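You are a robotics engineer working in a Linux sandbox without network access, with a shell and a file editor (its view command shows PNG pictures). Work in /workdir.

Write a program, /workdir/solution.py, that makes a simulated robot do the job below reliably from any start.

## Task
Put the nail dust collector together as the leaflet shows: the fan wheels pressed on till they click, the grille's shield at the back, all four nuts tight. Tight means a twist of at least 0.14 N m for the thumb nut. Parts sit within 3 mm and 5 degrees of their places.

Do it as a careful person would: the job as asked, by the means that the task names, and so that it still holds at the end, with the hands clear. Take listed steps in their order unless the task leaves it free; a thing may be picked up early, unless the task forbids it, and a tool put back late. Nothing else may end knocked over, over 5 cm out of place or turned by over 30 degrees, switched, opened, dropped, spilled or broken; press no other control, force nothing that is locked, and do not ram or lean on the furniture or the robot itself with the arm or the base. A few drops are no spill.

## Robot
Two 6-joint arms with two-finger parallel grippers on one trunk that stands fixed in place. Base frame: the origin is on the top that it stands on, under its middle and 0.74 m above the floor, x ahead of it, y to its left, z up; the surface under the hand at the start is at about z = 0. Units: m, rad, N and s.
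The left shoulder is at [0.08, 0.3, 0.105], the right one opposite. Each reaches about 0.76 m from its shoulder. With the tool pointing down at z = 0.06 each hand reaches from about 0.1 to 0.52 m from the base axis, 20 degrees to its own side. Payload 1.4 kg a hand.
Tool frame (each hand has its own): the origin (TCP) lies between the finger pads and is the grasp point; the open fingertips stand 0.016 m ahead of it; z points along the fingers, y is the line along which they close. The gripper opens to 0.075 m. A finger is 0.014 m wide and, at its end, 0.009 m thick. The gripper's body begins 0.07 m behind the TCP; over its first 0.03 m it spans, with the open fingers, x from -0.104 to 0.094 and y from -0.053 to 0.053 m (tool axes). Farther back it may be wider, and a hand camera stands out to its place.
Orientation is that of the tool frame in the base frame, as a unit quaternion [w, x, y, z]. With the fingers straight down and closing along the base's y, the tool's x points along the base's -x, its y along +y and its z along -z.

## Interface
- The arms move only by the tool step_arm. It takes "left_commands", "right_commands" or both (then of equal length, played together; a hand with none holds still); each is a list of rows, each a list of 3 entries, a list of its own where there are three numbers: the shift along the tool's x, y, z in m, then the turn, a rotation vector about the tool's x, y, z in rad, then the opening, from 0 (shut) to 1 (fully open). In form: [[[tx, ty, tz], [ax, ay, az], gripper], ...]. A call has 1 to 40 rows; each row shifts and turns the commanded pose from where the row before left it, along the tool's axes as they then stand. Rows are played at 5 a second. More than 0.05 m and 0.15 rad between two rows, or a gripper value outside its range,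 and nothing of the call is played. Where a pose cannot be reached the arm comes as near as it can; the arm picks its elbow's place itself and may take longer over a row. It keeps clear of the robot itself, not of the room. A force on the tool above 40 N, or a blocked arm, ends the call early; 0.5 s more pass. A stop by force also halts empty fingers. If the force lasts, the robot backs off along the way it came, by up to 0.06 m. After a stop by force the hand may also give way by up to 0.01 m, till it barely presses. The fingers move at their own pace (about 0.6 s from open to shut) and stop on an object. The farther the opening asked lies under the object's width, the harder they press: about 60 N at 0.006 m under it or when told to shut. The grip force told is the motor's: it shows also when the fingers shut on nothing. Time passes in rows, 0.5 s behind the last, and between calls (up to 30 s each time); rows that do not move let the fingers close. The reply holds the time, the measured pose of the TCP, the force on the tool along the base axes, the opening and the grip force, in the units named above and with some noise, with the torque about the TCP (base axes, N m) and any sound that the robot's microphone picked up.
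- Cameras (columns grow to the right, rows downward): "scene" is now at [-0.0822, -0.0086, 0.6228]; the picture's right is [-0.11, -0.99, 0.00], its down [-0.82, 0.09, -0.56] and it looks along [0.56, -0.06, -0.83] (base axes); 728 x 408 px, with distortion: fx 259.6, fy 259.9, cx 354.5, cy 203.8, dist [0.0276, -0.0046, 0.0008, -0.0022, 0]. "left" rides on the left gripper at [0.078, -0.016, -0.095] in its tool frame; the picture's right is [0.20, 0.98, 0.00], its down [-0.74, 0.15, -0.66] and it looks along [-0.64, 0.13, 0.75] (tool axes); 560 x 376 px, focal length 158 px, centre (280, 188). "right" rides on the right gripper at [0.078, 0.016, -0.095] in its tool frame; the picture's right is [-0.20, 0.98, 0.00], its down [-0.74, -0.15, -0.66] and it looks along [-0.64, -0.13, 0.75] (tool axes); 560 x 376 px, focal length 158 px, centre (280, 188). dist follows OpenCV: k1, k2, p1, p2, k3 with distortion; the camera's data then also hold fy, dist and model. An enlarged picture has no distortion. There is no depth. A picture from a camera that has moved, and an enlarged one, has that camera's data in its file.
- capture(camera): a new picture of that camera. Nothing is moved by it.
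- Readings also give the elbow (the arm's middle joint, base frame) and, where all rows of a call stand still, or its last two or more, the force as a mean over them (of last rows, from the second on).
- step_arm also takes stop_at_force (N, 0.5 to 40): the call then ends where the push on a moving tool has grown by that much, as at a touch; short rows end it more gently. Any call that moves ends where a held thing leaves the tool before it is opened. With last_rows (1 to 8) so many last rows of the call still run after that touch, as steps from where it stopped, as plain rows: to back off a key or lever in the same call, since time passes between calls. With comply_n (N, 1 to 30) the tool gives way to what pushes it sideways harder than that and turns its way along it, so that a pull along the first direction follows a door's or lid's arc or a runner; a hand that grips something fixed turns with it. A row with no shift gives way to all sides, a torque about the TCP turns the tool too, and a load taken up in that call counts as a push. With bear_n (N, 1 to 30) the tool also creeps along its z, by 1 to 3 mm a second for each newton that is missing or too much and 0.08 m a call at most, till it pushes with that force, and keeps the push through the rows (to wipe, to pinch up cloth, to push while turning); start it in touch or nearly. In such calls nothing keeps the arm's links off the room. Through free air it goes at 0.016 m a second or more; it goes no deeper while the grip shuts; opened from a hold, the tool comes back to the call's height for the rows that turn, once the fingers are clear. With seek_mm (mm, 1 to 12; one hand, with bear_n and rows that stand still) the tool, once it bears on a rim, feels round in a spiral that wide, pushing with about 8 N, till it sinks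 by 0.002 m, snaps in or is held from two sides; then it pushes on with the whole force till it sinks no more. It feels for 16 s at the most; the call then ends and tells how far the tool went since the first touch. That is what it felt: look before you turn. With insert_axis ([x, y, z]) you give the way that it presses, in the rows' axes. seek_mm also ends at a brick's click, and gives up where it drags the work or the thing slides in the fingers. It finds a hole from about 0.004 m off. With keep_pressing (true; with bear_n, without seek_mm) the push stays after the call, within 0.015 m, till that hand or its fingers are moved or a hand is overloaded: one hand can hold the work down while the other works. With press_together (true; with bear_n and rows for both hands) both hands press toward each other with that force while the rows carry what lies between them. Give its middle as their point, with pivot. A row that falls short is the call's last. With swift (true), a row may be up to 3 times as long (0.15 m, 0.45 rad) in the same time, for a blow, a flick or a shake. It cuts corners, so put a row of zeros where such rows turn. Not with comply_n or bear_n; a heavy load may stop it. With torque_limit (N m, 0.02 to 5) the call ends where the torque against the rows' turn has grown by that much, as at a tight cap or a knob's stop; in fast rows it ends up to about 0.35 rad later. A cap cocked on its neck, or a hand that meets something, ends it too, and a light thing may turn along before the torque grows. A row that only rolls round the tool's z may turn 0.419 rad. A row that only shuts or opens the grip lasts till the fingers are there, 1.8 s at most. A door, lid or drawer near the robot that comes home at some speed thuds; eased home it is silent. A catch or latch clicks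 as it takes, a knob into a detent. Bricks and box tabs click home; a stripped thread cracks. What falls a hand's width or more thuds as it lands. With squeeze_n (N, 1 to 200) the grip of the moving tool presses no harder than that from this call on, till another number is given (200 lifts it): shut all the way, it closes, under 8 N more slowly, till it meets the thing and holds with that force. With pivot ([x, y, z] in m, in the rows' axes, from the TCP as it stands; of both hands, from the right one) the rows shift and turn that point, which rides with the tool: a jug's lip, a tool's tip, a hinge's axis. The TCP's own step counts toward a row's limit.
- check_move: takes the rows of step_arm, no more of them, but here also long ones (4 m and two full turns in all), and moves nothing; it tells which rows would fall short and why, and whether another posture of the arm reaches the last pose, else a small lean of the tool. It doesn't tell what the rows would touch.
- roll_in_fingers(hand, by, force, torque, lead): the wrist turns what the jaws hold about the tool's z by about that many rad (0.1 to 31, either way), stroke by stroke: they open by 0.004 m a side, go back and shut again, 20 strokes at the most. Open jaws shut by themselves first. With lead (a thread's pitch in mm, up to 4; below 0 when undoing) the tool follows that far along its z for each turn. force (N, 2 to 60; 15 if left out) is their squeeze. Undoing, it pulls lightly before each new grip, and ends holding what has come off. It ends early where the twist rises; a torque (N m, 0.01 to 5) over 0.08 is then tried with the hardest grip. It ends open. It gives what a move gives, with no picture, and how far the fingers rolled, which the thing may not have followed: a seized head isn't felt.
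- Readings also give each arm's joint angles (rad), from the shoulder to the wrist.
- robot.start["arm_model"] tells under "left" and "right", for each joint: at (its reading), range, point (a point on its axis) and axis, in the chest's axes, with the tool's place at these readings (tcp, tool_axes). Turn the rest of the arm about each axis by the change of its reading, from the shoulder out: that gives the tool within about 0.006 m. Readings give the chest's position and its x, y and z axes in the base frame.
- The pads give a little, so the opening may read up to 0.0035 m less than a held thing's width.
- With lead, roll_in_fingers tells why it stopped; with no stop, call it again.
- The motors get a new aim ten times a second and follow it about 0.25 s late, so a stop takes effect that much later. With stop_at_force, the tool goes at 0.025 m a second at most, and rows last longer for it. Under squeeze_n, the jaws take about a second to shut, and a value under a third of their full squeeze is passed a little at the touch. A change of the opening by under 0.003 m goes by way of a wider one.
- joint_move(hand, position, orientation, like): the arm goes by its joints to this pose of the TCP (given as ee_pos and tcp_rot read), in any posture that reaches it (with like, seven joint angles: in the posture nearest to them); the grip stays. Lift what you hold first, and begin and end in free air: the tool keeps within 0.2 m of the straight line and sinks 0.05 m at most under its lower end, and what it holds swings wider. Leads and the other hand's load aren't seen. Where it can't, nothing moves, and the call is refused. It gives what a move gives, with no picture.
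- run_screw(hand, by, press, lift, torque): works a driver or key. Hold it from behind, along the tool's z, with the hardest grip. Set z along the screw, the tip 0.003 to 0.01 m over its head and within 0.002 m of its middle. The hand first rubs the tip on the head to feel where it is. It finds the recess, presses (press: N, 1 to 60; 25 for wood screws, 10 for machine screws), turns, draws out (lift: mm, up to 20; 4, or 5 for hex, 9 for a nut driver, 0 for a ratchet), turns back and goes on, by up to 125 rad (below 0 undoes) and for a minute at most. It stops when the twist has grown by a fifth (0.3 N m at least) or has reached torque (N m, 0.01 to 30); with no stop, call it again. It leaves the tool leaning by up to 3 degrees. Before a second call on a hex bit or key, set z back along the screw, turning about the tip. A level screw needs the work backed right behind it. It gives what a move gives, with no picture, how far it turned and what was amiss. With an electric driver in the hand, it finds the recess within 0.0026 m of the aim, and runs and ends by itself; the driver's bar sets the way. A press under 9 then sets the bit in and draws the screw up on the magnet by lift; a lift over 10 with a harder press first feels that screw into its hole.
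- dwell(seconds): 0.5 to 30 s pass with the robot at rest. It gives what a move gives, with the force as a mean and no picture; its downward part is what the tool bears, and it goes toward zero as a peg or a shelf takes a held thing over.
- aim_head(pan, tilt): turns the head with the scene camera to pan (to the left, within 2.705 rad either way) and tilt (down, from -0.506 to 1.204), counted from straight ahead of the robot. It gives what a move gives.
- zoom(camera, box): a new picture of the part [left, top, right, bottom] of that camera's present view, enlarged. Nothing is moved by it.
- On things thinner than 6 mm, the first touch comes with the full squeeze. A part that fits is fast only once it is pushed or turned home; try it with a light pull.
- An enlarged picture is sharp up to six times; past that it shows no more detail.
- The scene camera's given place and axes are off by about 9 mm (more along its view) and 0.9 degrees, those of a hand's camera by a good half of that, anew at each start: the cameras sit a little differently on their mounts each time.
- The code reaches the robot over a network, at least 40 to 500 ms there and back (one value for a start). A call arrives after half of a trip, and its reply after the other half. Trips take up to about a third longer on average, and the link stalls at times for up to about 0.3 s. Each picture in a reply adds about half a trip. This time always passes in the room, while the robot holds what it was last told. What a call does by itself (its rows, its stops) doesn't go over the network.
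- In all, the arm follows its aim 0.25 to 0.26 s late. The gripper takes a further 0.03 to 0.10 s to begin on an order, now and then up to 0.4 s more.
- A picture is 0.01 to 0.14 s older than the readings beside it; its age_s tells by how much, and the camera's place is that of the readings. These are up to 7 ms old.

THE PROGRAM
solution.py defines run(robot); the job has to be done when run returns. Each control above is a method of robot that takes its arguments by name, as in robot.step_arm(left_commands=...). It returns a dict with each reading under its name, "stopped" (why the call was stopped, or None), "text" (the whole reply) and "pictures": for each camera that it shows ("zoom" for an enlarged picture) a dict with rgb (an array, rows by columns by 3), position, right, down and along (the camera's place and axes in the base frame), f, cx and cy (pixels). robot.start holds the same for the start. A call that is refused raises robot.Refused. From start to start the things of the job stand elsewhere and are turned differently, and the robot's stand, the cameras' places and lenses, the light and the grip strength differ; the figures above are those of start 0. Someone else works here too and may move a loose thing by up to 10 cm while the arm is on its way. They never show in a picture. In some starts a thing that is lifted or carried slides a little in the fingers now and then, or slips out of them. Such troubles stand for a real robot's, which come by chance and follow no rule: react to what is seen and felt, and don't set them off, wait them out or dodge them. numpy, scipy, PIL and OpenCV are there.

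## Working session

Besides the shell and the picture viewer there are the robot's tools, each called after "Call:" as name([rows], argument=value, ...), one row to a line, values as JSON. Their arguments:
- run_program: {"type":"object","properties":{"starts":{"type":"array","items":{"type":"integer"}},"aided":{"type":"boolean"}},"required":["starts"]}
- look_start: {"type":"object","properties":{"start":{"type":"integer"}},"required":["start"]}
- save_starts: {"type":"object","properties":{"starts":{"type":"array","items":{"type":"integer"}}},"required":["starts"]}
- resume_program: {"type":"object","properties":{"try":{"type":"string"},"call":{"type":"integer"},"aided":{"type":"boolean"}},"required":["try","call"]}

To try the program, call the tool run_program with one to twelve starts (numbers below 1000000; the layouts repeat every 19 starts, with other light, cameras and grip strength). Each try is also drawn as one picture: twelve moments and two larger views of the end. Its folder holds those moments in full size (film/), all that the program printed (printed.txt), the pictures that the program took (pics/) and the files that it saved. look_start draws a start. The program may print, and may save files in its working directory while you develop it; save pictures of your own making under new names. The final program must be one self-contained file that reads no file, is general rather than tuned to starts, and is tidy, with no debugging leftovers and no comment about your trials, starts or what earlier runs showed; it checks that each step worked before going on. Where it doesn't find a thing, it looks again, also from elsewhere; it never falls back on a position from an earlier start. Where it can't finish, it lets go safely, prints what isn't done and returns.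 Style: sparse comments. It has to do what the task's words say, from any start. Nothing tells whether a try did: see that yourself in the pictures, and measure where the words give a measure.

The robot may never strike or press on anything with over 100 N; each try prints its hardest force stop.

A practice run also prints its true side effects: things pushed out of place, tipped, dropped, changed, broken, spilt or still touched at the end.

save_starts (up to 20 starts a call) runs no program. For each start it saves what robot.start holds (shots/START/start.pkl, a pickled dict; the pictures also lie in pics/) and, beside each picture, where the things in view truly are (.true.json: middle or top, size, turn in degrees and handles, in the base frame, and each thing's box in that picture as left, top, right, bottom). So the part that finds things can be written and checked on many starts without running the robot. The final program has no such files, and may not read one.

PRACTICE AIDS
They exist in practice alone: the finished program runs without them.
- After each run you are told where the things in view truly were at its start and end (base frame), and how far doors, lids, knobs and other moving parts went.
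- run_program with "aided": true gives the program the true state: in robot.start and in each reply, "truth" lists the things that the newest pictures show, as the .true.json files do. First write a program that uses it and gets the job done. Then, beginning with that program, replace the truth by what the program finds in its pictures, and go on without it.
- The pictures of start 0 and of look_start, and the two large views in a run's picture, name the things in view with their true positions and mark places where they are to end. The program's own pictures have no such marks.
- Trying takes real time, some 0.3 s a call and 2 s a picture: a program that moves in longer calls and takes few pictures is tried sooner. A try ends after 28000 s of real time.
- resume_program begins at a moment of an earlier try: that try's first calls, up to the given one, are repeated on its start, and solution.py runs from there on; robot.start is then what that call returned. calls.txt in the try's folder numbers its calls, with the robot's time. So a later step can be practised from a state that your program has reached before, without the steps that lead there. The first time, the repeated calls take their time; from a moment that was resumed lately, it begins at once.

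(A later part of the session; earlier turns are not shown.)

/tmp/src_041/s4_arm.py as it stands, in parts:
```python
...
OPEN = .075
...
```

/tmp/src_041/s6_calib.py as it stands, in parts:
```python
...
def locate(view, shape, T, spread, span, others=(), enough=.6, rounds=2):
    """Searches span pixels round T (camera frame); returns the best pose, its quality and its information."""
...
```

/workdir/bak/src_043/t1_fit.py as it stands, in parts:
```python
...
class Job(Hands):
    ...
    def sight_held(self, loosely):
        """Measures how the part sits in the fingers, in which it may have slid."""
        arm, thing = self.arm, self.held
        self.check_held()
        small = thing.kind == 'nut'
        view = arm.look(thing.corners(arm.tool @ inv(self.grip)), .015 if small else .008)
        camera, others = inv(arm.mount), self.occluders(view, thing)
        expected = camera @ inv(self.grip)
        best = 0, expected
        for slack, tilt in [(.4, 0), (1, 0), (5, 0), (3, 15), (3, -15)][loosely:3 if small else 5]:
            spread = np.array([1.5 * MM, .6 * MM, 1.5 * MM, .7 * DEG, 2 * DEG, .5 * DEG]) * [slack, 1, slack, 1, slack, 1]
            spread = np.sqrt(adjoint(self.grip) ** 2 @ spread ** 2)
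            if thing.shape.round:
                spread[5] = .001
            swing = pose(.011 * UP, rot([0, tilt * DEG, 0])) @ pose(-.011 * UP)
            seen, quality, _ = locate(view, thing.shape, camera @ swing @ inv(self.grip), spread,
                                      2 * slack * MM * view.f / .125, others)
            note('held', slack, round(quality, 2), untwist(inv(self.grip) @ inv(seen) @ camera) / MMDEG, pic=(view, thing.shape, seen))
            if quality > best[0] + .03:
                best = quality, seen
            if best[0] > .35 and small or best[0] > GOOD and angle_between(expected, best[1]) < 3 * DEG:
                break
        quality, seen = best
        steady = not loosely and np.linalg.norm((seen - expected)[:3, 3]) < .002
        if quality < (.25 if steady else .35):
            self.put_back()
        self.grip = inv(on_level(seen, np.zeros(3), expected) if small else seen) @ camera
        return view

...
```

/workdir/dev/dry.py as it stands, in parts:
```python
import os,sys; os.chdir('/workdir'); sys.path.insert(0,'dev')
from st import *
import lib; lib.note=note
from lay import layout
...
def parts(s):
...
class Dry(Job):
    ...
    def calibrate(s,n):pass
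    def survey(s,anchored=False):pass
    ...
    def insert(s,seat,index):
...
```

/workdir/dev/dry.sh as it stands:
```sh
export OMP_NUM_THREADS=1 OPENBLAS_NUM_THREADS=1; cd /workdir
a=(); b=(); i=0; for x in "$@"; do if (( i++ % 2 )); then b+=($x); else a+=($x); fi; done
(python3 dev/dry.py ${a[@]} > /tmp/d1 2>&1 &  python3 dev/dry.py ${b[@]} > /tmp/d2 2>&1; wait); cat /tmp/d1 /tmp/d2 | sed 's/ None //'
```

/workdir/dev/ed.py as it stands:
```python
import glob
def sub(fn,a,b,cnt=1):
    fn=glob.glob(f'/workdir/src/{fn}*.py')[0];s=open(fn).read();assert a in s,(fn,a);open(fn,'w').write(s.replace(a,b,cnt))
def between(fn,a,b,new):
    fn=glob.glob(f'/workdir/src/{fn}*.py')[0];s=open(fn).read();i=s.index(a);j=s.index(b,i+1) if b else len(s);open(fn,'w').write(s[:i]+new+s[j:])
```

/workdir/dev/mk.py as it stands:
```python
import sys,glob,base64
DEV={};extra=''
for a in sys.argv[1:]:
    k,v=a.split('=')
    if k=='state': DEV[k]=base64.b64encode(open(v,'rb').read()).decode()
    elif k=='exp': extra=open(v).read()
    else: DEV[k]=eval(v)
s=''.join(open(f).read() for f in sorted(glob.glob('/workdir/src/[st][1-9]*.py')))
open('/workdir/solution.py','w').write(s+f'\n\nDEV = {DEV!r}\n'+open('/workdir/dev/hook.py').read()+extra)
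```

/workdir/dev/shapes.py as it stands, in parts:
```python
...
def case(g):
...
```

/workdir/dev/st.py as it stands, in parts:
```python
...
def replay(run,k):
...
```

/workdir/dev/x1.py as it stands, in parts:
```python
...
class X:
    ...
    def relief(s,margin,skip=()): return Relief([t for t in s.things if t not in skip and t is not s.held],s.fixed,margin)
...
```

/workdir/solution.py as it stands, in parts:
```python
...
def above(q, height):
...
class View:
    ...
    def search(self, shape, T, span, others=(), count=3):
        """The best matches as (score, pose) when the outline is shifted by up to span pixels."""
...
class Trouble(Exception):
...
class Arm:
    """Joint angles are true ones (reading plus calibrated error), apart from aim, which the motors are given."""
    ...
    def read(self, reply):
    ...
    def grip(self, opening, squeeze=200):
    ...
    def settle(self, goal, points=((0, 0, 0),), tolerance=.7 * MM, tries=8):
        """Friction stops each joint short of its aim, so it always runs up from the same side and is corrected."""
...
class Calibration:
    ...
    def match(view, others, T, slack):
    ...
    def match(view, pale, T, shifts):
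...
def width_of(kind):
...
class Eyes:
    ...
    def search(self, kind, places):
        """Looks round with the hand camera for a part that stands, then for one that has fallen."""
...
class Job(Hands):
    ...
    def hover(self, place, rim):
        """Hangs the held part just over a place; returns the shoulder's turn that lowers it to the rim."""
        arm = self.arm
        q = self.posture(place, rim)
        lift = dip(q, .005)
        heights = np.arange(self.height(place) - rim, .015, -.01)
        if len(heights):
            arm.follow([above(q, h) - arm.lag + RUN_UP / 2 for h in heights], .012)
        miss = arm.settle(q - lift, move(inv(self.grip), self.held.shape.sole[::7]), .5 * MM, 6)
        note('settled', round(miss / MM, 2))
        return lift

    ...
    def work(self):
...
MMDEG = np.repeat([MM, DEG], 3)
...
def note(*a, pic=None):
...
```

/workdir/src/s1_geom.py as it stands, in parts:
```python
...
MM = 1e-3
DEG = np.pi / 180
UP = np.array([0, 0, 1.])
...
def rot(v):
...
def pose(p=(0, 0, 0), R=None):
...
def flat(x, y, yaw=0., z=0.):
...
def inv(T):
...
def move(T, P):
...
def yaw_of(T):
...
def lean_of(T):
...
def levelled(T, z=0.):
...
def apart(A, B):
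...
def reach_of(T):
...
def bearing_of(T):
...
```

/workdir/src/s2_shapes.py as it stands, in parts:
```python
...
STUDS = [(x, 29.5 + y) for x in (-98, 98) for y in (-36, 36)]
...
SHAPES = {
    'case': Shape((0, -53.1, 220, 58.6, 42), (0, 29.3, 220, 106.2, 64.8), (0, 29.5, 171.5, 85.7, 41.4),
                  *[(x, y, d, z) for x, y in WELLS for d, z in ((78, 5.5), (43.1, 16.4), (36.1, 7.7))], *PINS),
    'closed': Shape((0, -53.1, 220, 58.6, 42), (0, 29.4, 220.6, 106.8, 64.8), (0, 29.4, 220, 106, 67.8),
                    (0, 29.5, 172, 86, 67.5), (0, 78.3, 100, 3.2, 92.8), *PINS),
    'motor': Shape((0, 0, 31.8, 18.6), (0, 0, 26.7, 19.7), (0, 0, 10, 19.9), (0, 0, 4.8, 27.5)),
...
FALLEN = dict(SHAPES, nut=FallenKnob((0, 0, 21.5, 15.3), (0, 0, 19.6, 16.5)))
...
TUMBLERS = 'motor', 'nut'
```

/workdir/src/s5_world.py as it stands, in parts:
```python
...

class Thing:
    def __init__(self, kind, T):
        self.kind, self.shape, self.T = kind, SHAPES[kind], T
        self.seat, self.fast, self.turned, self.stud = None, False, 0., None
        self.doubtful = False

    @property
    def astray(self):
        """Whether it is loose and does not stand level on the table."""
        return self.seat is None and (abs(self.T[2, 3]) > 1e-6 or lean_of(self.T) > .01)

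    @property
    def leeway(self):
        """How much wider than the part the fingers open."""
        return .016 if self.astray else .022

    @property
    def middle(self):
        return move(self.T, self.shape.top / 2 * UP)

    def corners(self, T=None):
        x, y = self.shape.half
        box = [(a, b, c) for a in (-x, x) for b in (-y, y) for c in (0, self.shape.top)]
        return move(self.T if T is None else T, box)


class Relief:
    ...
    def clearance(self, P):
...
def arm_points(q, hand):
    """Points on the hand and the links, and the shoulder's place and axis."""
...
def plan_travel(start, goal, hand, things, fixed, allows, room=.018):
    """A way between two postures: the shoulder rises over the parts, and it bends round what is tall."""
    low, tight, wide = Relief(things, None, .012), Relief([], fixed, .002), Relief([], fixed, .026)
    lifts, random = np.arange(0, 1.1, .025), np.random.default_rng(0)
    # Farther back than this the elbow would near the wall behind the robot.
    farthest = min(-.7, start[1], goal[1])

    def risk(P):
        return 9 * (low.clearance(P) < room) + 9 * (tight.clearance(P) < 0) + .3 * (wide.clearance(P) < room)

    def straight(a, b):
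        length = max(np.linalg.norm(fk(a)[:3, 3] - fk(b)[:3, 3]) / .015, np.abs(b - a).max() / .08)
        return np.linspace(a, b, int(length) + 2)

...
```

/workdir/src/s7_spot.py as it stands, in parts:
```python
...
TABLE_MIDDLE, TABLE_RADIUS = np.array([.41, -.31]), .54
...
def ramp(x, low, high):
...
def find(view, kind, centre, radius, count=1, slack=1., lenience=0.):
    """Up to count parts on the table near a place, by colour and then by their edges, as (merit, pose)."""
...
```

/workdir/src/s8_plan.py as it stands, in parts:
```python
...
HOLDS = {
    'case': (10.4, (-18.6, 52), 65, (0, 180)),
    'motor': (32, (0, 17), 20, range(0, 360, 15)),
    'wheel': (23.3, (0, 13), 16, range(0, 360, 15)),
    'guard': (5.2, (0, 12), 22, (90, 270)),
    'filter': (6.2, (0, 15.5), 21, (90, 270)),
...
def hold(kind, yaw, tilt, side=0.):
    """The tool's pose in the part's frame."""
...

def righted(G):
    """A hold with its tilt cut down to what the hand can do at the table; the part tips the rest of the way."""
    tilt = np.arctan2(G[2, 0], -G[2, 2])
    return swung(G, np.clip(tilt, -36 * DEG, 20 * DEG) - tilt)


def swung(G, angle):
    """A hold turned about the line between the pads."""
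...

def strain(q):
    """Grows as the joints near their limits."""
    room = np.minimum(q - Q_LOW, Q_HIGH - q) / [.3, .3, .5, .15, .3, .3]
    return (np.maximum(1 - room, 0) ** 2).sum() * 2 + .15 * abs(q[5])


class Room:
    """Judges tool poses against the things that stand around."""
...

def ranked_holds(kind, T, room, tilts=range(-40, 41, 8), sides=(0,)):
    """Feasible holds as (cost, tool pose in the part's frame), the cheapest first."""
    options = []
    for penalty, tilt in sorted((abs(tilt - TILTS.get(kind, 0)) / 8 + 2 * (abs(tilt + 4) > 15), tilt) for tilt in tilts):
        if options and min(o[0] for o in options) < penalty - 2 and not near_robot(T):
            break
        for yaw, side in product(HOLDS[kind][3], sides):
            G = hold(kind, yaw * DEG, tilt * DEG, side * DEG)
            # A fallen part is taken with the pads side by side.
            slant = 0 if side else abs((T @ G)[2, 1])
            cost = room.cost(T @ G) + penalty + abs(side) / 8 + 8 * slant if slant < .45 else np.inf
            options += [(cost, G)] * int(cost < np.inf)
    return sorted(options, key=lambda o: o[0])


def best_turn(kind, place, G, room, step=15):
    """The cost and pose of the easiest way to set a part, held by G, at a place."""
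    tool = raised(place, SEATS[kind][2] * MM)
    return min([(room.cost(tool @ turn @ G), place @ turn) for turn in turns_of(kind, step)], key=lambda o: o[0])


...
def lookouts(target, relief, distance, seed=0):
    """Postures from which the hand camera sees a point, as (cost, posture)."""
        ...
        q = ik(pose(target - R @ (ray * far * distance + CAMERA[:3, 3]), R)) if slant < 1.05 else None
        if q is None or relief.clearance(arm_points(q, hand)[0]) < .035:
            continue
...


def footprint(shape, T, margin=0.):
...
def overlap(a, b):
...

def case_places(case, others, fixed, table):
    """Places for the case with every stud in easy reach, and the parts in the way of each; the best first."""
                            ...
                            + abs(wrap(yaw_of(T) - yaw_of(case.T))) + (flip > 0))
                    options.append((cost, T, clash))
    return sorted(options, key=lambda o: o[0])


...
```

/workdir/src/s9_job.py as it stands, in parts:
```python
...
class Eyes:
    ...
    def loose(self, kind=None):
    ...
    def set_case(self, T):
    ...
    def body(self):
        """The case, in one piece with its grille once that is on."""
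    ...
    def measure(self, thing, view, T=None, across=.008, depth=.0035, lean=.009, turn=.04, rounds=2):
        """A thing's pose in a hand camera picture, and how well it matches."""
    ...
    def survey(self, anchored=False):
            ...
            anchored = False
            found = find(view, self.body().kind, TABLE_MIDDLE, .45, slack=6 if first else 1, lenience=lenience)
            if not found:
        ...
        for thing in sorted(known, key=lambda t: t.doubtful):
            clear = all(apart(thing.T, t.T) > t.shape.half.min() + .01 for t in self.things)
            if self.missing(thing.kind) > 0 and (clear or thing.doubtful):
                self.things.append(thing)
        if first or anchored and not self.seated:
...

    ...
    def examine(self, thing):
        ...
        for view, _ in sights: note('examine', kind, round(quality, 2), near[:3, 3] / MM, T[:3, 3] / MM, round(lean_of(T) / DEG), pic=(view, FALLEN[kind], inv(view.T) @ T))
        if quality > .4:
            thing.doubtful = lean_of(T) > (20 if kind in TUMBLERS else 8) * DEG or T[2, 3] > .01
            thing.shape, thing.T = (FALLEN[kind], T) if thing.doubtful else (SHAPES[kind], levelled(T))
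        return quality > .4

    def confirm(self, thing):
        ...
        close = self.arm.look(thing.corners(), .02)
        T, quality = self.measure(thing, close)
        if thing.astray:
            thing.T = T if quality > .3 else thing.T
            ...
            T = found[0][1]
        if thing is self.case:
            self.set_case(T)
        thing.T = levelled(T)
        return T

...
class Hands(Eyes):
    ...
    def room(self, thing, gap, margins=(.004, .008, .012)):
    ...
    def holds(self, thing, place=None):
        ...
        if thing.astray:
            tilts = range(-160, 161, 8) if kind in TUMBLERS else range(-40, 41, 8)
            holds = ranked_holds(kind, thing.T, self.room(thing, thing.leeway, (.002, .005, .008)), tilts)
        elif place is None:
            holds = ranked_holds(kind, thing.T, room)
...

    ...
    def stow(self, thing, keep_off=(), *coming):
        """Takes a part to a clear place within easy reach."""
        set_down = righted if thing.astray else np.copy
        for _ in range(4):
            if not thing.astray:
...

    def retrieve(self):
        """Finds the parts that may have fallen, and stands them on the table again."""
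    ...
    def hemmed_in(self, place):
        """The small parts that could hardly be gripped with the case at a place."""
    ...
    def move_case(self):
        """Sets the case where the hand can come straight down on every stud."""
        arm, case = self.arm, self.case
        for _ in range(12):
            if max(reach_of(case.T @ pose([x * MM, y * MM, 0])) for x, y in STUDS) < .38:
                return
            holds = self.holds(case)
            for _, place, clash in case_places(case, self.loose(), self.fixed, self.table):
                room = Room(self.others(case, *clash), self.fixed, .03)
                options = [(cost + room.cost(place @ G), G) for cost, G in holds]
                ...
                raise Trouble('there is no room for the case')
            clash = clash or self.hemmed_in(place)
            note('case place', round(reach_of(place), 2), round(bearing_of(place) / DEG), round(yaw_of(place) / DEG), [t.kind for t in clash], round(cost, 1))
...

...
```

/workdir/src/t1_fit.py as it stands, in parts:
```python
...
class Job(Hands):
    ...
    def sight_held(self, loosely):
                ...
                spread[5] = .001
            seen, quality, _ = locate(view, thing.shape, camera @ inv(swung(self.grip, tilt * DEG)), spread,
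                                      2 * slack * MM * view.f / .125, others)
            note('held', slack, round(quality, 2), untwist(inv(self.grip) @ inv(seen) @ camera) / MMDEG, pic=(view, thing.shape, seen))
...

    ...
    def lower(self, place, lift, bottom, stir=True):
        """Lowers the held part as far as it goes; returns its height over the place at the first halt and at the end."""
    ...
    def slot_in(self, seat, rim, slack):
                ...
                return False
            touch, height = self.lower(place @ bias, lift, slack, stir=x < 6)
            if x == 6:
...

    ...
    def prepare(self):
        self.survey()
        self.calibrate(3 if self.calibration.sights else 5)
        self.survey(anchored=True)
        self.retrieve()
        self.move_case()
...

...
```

```bash
cd /workdir; cat > /tmp/p.py <<'EOF'
import sys; sys.path.insert(0,'/workdir/dev')
from ed import *
between('s8','def righted(G)','def strain','''def righted(kind, G):
    """A hold with its tilt cut down to what the hand can do at the table; a fallen part tips the rest of the way."""
    return hold(kind, np.arctan2(-G[0, 1], G[1, 1]), np.clip(np.arctan2(G[2, 0], -G[2, 2]), -36 * DEG, 20 * DEG))


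''')
sub('t1',"""            seen, quality, _ = locate(view, thing.shape, camera @ inv(swung(self.grip, tilt * DEG)), spread,
""","""            swing = pose(.011 * UP, rot([0, tilt * DEG, 0])) @ pose(-.011 * UP)
            seen, quality, _ = locate(view, thing.shape, camera @ swing @ inv(self.grip), spread,
""")
sub('s9',"""            tilts = range(-160, 161, 8) if kind in TUMBLERS else range(-40, 41, 8)
            holds = ranked_holds(kind, thing.T, self.room(thing, thing.leeway, (.002, .005, .008)), tilts)
""","""            holds = fallen_holds(thing, self.room(thing, thing.leeway, (.002, .005, .008)))
""")
sub('s8',"""def best_turn(""",'''def fallen_holds(thing, room):
    """What has tipped over is taken at its middle, and so that the hand can turn it far towards upright."""
    kind, T = thing.kind, thing.T
    if kind not in TUMBLERS or lean_of(T) < 20 * DEG:
        return ranked_holds(kind, T, room)
    T = pose(np.maximum(thing.middle, [-np.inf, -np.inf, .0115]) - move(T, HOLDS[kind][1][1] * MM * UP)) @ T
    return [(cost, inv(thing.T) @ T @ G) for cost, G in ranked_holds(kind, T, room, range(-176, 177, 8), aim=-8)]


def best_turn(''')
sub('s8',"def ranked_holds(kind, T, room, tilts=range(-40, 41, 8), sides=(0,)):","def ranked_holds(kind, T, room, tilts=range(-40, 41, 8), sides=(0,)):")
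sub('s8',"range(-176, 177, 8), aim=-8)]","range(-176, 177, 8))]")
sub('s9',"""        set_down = righted if thing.astray else np.copy
        for _ in range(4):""","""        def set_down(G):
            return righted(thing.kind, G) if thing.astray else G
        for _ in range(4):""")
sub('s9',"""        if quality > .4:
            thing.doubtful""","""        if quality < .45:
            return False
        thing.doubtful""")
sub('s9',"""            thing.shape, thing.T = (FALLEN[kind], T) if thing.doubtful else (SHAPES[kind], levelled(T))
        return quality > .4""","""        thing.shape, thing.T = (FALLEN[kind], T) if thing.doubtful else (SHAPES[kind], levelled(T))
        return True""")
sub('s8',"if q is None or relief.clearance(arm_points(q, hand)[0]) < .035:","if q is None or q[1] < FARTHEST_BACK or relief.clearance(arm_points(q, hand)[0]) < .035:")
sub('s5',"""    # Farther back than this the elbow would near the wall behind the robot.
    farthest = min(-.7, start[1], goal[1])""","""    farthest = min(FARTHEST_BACK, start[1], goal[1])""")
sub('s5',"""class Thing:""","""# With the shoulder farther back than this, the elbow would near the wall behind the robot.
FARTHEST_BACK = -.7


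class Thing:""")
# the case after a slip
sub('s9',"""        T, quality = self.measure(thing, close)
        if thing.astray:""","""        # A case that has slipped may rest on another part.
        T, quality = self.measure(thing, close, **dict(depth=.008, lean=.05) if self.case.doubtful else {})
        if thing.astray:""")
sub('s9',"""        if thing is self.case:
            self.set_case(T)
        thing.T = levelled(T)""","""        if thing is self.case:
            T = levelled(T @ pose(.05 * UP), T[2, 3])
        thing.T = levelled(T)""")
sub('s9',"slack=6 if first else 1,","slack=6 if first or self.case.doubtful else 1,")
sub('s9',"""            clear = all(apart(thing.T, t.T) > t.shape.half.min() + .01 for t in self.things)
""","""            clear = all(apart(thing.T, t.T) > t.shape.half.min() + .01 for t in self.things
                        if t is not self.case or not t.doubtful)
""")
sub('s9',"""            if max(reach_of(case.T @ pose([x * MM, y * MM, 0])) for x, y in STUDS) < .38:
                return
            holds = self.holds(case)
            for _, place, clash in case_places(case, self.loose(), self.fixed, self.table):
""","""            if not case.doubtful and max(reach_of(case.T @ pose([x * MM, y * MM, 0])) for x, y in STUDS) < .38:
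                return
            holds = self.holds(case)
            pinned = [t for t in self.loose() if case.doubtful and overlap(footprint(case.shape, case.T), footprint(t.shape, t.T))]
            for _, place, clash in case_places(case, self.loose(), pinned, self.fixed, self.table):
""")
sub('s9',"clash = clash or self.hemmed_in(place)","clash = clash or [t for t in self.hemmed_in(place) if t not in pinned]")
sub('s8',"def case_places(case, others, fixed, table):","def case_places(case, others, pinned, fixed, table):")
sub('s8',"""                    options.append((cost, T, clash))""","""                    options += [(cost, T, clash)] * (not any(t in pinned for t in clash))""")
sub('t1',"""        self.calibrate(3 if self.calibration.sights else 5)
        self.survey(anchored=True)
        self.retrieve()""","""        if not self.case.doubtful:
            self.calibrate(3 if self.calibration.sights else 5)
            self.survey(anchored=True)
            self.retrieve()""")
EOF
python3 /tmp/p.py; sed -n '/def confirm/,/def hiding/p' src/s9_job.py; cat > dev/u20.py <<'EOF'
import os,sys; os.chdir('/workdir'); sys.path.insert(0,'dev')
from dry import *
run='keep/044_start55'
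for k in (16,):
    v,seen,r=replay(run,k);j=Dry(parts(17));j.things=[j.case];j.case.T=flat(.517,-.233,-42*DEG)
    for kw in ({},dict(depth=.008,lean=.05)):
        T,q=j.measure(j.case,v,**kw);print(k,q,T[:3,3],lean_of(T)/DEG)
j=Dry(parts(17))
end=dict(case=[(.517,-.233,-42)],motor=[(.347,-.239,0),(.264,.062,0)],wheel=[(.247,-.321,0),(.429,-.342,0)],nut=[(.43,-.175,0),(.334,-.301,0),(.405,-.132,0),(.366,-.024,0)])
for kind,ps in end.items():
    for t,p in zip([t for t in j.things if t.kind==kind],ps): t.T=flat(p[0],p[1],p[2]*DEG)
print([(round(c,1),round(yaw_of(G)/DEG)) for c,G in j.holds(j.case)])
for c,T,cl in case_places(j.case,j.loose(),[],j.fixed,j.table)[:8]: print(round(c,1),round(reach_of(T),2),round(bearing_of(T)/DEG),round(yaw_of(T)/DEG),[t.kind for t in cl])
EOF
python3 dev/u20.py; grep -E "survey|case place" runs/044_start55/log.txt | awk '$1>95 && $1<150' | cut -c1-200
```

```text
    def confirm(self, thing):
        """Measures a loose part from here; where it has been moved, it is looked for round about."""
        close = self.arm.look(thing.corners(), .02)
        # A case that has slipped may rest on another part.
        T, quality = self.measure(thing, close, **dict(depth=.008, lean=.05) if self.case.doubtful else {})
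        if thing.astray:
            thing.T = T if quality > .3 else thing.T
            return thing.T
        if thing.kind == 'grille' and quality < .75:
            # From afar, its shield may seem to be on the other side.
            T, quality = max((T, quality), self.measure(thing, close, thing.T @ flat(0, 0, np.pi)), key=lambda m: m[1])
        if quality < GOOD:
            view = self.arm.look()
            self.hide(view, self.others(thing))
            found = find(view, thing.kind, thing.T[:2, 3], .13)
            note('refind', thing.kind, [(round(m, 2), *(T[:2, 3] / MM).round().tolist()) for m, T in found], pic=(view, thing.shape, inv(view.T) @ (found[0][1] if found else thing.T)))
            if not found and thing is not self.case:
                self.things.remove(thing)
                self.ghosts.append(thing)
            if not found:
                raise Trouble(f'the {thing.kind} is not where it was')
            T = found[0][1]
        if thing is self.case:
            T = levelled(T @ pose(.05 * UP), T[2, 3])
        thing.T = levelled(T)
        return T

    def hiding_places(self):
98 167s survey grille [(np.float64(0.74), 399.0, -465.0)] 
98 167s survey rest [(np.float64(0.53), 720.0, -441.0)] 
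98 167s survey filter [(np.float64(0.44), 608.0, -485.0), (np.float64(0.38), 721.0, -597.0)] 
98 167s survey guard [(np.float64(0.5), 581.0, -676.0)] 
98 167s survey wheel [(np.float64(0.58), 245.0, -323.0), (np.float64(0.43), 427.0, -343.0)] 
98 167s survey motor [(np.float64(0.35), 259.0, 60.0), (np.float64(0.26), 342.0, -239.0)] 
98 167s survey nut [(np.float64(0.57), 331.0, -302.0), (np.float64(0.39), 361.0, -25.0), (np.float64(0.28), 401.0, -132.0), (np.float64(0.23), 426.0, -178.0)] 
98 167s case place 0.27 50 -40 [] 2.5 
122 216s survey grille [(np.float64(0.75), 399.0, -465.0)] 
122 216s survey rest [(np.float64(0.52), 721.0, -441.0)] 
122 216s survey filter [(np.float64(0.41), 608.0, -485.0), (np.float64(0.38), 721.0, -597.0)] 
122 216s survey guard [(np.float64(0.5), 581.0, -676.0)] 
122 216s survey wheel [(np.float64(0.58), 245.0, -323.0), (np.float64(0.44), 428.0, -344.0)] 
122 216s survey motor [(np.float64(0.36), 259.0, 60.0), (np.float64(0.28), 342.0, -239.0)] 
122 216s survey nut [(np.float64(0.58), 331.0, -302.0), (np.float64(0.33), 400.0, -132.0), (np.float64(0.33), 363.0, -25.0)] 
147 288s survey grille [(np.float64(0.59), 385.0, -456.0)] 
147 288s survey rest [(np.float64(0.45), 737.0, -457.0)] 
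147 288s survey filter [(np.float64(0.27), 748.0, -622.0), (np.float64(0.26), 614.0, -495.0)] 
147 288s survey guard [(np.float64(0.51), 591.0, -693.0)] 
147 288s survey wheel [(np.float64(0.45), 421.0, -343.0), (np.float64(0.43), 235.0, -316.0)] 
147 288s survey motor [(np.float64(0.32), 331.0, -236.0), (np.float64(0.25), 239.0, 57.0)] 
147 288s survey nut [(np.float64(0.57), 321.0, -298.0), (np.float64(0.41), 344.0, -26.0), (np.float64(0.3), 386.0, -131.0)] 
147 288s case place 0.27 55 145 [] 7.2 Traceback (most recent call last):
  File "/workdir/dev/u20.py", line 7, in <module>
    T,q=j.measure(j.case,v,**kw);print(k,q,T[:3,3],lean_of(T)/DEG)
        ~~~~~~~~~^^^^^^^^^^^^^^^
  File "/workdir/src/s9_job.py", line 75, in measure
    note('measure', thing.kind, round(quality, 2), untwist(inv(T) @ view.T @ seen) / MMDEG, pic=(view, thing.shape, seen))
                                                                                     ^^^^^
NameError: name 'MMDEG' is not defined
```

```bash
cd /workdir; sed -i 's/^import lib; lib.note=note/import lib; lib.note=note; lib.MMDEG=MMDEG/' dev/dry.py; python3 dev/u20.py; timeout 400 python3 dev/u18.py | sed 's/np.float64//g' | head -14
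```

```text
16 0.3105542511840748 [ 0.52 -0.24 -0.  ] 1.3492092625786658
16 0.48095914226702496 [ 0.52 -0.23  0.01] 4.262843254549155
[(np.float64(1.1), 0), (np.float64(2.1), 0)]
1.9 0.27 50 -40 []
2.0 0.27 55 -35 []
2.4 0.27 55 -47 []
2.5 0.27 50 -28 []
2.6 0.29 50 -40 ['motor']
2.7 0.29 55 -35 ['nut']
3.0 0.27 45 -45 ['nut']
3.5 0.27 45 -33 ['nut']
0 nut 44 0.33 [((8.1), -48, 4), ((8.5), -40, 11), ((8.6), -40, 4)] ok 1
0 nut 90 0.25 [((15.5), 96, 6), ((16.5), 104, 14), ((18.8), 112, 22)] ok 1
0 nut 180 0.25 [((19.2), 136, 44), ((19.9), 136, 44), ((19.9), 136, 44)] ok 1
0 motor 90 0.37 [((10.3), 48, 42), ((11.3), 56, 34), ((12.3), 64, 26)] ok 1
0 motor 145 0.37 [((16.4), -120, 27), ((17.1), -128, 20), ((17.3), -136, 9)] ok 1
0 wheel 12 0.27 [((3.1), -16, 8), ((3.4), -16, 11), ((3.5), -16, 5)] ok 1
0 guard 10 0.45 [((0.3), 0, 10), ((1.0), -8, 18), ((2.0), -16, 26)] ok 1
5 nut 44 0.37 [((7.4), -32, 12), ((7.8), -40, 4), ((8.5), -40, 11)] ok 1
5 nut 90 0.37 [((12.2), -80, 10), ((13.2), -88, 2), ((14.2), -96, 6)] ok 1
5 nut 180 0.23 [((19.0), 136, 44), ((19.1), 136, 44), ((19.2), 136, 44)] ok 2
5 motor 90 0.35 [((10.7), -80, 10), ((11.0), -88, 2), ((12.0), -96, 6)] ok 1
5 motor 145 0.35 [((16.8), -128, 17), ((16.8), -136, 9), ((17.0), -128, 20)] ok 1
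5 wheel 12 0.29 [((6.0), -40, 28), ((6.1), -32, 20), ((6.1), -32, 21)] ok 1
5 guard 10 0.43 [((2.0), -16, 26)] ok 1
```

```bash
cd /workdir; cat > /tmp/p.py <<'EOF'
import sys; sys.path.insert(0,'/workdir/dev')
from ed import *
sub('s9',"""        T, quality = self.measure(thing, close, **dict(depth=.008, lean=.05) if self.case.doubtful else {})
""","""        spread = dict(depth=.008, lean=.05) if thing is self.case and thing.doubtful else {}
        T, quality = self.measure(thing, close, **spread)
""")
sub('t1',"""            self.survey(anchored=True)
            self.retrieve()""","""            self.survey(anchored=True)
        self.retrieve()""")
EOF
python3 /tmp/p.py; grep -n "^GOOD" src/*.py
cat > dev/final.py <<'EOF'
import glob,re,ast,sys
s=''.join(open(f).read() for f in sorted(glob.glob('/workdir/src/[st][1-9]*.py')))
s=''.join(l for l in s.splitlines(True) if not re.match(r'\s*(for view, _ in sights: )?(note|checkpoint)\(',l))
s=s.replace("        miss = arm.settle(q - lift, move(","        arm.settle(q - lift, move(")
tree=ast.parse(s)
assert not re.search(r'\bnote\(|checkpoint|_tb|MMDEG|DEV\b|open\(|truth',s)
for f in ast.walk(tree):
    if isinstance(f,ast.FunctionDef):
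        st={n.id for n in ast.walk(f) if isinstance(n,ast.Name) and isinstance(n.ctx,ast.Store)}|{a.arg for a in f.args.args}
        ld={n.id for n in ast.walk(f) if isinstance(n,ast.Name) and isinstance(n.ctx,ast.Load)}
        if st-ld-{'_','self','cls'}: print('unused in',f.name,st-ld-{'_','self','cls'})
names=[n.name for n in ast.walk(tree) if isinstance(n,(ast.FunctionDef,ast.ClassDef))]+[t.id for n in tree.body if isinstance(n,ast.Assign) for x in n.targets for t in ast.walk(x) if isinstance(t,ast.Name)]
print('never used:',[n for n in names if len(re.findall(r'\b'+n+r'\b',s))<2 and not n.startswith('__')])
print('long lines:',sum(len(l)>132 for l in s.splitlines()),'of',len(s.splitlines()))
open(sys.argv[1] if len(sys.argv)>1 else '/workdir/solution.py','w').write(s)
EOF
python3 dev/final.py /tmp/final.py; python3 -c "import sys; sys.path.insert(0,'/tmp'); import final"; awk 'length>132' /tmp/final.py
cat > dev/e23.py <<'EOF'


def experiment(job):
    global ORDER
    random = np.random.default_rng(int(job.robot.start['pictures']['scene']['rgb'].astype(np.int64).sum()))
    ORDER = [('motor', 0)]
    plain_follow, plain_carry, plain_put, left = Arm.follow, Job.carry_case, Job.put, dict(case=1, put=1, armed=0)
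    def drop(arm, path, pace, share):
        fine = np.vstack([np.linspace(a, b, 6)[1:] for a, b in zip([arm.target, *path], path)])
        plain_follow(arm, list(fine[:max(int(len(fine) * share), 2)]), pace)
        T = arm.tool @ inv(job.grip)
        note('DROP', job.held.kind, T[:3, 3] / MM, 'lean', round(lean_of(T) / DEG))
        arm.grip(width_of(job.held.kind) + .012); plain_follow(arm, [above(arm.target, .05)], .01); arm.grip(0)
        raise Trouble('dropped for a test')
    def follow(arm, path, pace=.03, **options):
        if left['armed'] and len(path) > 3 and pace == left['armed']:
            left['armed'] = 0
            drop(arm, path, pace, random.uniform(.15, .65))
        return plain_follow(arm, path, pace, **options)
    def carry(self, place):
        if left['case']: left.update(case=0, armed=.012)
        return plain_carry(self, place)
    def put(self, T):
        if left['put'] and random.random() < .6: left.update(put=0, armed=.03)
        try: return plain_put(self, T)
        finally: left['armed'] = 0
    Arm.follow, Job.carry_case, Job.put = follow, carry, put
    job.work()
EOF
python3 dev/mk.py limit=1000 exp=dev/e23.py; python3 -c "import solution"; bash dev/dry.sh 17 18 | tail -3
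```

```text
src/s6_calib.py:6:GOOD = .45
unused in move_case {'arm'}
unused in slot_in {'touch'}
never used: []
long lines: 5 of 2373
        'guard': lambda: np.maximum(ramp(dark, .15, .6) * ramp(-yellow, -.35, -.15) * ramp(warm, -.2, -.1), grey * ramp(dark, 0, .2)),
                    cost = (sum({'nut': 1, 'motor': 1, 'wheel': 1.3}.get(t.kind, 20) for t in clash) + abs(skewed) / 30 + abs(reach - .33) * 15
            found = find(view, self.body().kind, TABLE_MIDDLE, .45, slack=6 if first or self.case.doubtful else 1, lenience=lenience)
        for side, lean, roll, u, v, far in random.uniform([-.7, -1.1, -1.7, -.35, -.55, .18], [.7, 0, 1.7, .35, -.35, .27], (4000, 6)):
        return Room([], self.fixed, OPEN) if thing.kind == 'rest' else self.room(thing, .006, np.arange(4) * .002 + .004 * (thing.kind != 'motor'))
17 stow-nut stow-nut motor@2.8 stow-gri drag-gua(18 q1=-0.46 t40) drag-fil(16 q1=-0.23 t20) drag-fil(26 q1=-0.40 t55) drag-res(24 q1=-0.29 t50) 50s
18 stow-mot stow-mot stow-nut stow-nut drag-gua(8 q1=-0.39 t20) drag-fil(14 q1=-0.10 t15) drag-fil(22 q1=-0.29 t50) turns:16 drag-res(24 q1=-0.23 t50) 40s
```

```bash
cd /workdir; cat > /tmp/p.py <<'EOF'
import sys; sys.path.insert(0,'/workdir/dev')
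from ed import *
sub('s9','''every stud."""
        arm, case = self.arm, self.case''','''every stud."""
        case = self.case''')
sub('t1',"touch, height = self.lower(place @ bias, lift, slack, stir=x < 6)","_, height = self.lower(place @ bias, lift, slack, stir=x < 6)")
sub('s7',"""        'guard': lambda: np.maximum(ramp(dark, .15, .6) * ramp(-yellow, -.35, -.15) * ramp(warm, -.2, -.1), grey * ramp(dark, 0, .2)),""",
"""        'guard': lambda: np.maximum(ramp(dark, .15, .6) * ramp(-yellow, -.35, -.15) * ramp(warm, -.2, -.1),
                                    grey * ramp(dark, 0, .2)),""")
sub('s8',"""                    cost = (sum({'nut': 1, 'motor': 1, 'wheel': 1.3}.get(t.kind, 20) for t in clash) + abs(skewed) / 30 + abs(reach - .33) * 15
                            + abs(wrap""","""                    cost = (sum({'nut': 1, 'motor': 1, 'wheel': 1.3}.get(t.kind, 20) for t in clash) + abs(skewed) / 30
                            + abs(reach - .33) * 15 + abs(wrap""")
sub('s9',"""            found = find(view, self.body().kind, TABLE_MIDDLE, .45, slack=6 if first or self.case.doubtful else 1, lenience=lenience)""",
"""            slack = 6 if first or self.case.doubtful else 1
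            found = find(view, self.body().kind, TABLE_MIDDLE, .45, slack=slack, lenience=lenience)""")
sub('s9',"""        for side, lean, roll, u, v, far in random.uniform([-.7, -1.1, -1.7, -.35, -.55, .18], [.7, 0, 1.7, .35, -.35, .27], (4000, 6)):""",
"""        samples = random.uniform([-.7, -1.1, -1.7, -.35, -.55, .18], [.7, 0, 1.7, .35, -.35, .27], (4000, 6))
        for side, lean, roll, u, v, far in samples:""")
sub('t1',"""        return Room([], self.fixed, OPEN) if thing.kind == 'rest' else self.room(thing, .006, np.arange(4) * .002 + .004 * (thing.kind != 'motor'))""",
"""        if thing.kind == 'rest':
            return Room([], self.fixed, OPEN)
        return self.room(thing, .006, np.arange(4) * .002 + .004 * (thing.kind != 'motor'))""")
EOF
python3 /tmp/p.py; python3 dev/final.py /tmp/final.py; python3 dev/mk.py limit=900 exp=dev/e23.py; python3 -c "import solution"; cp -r src bak/src_045
```

```text
never used: []
long lines: 0 of 2378
```

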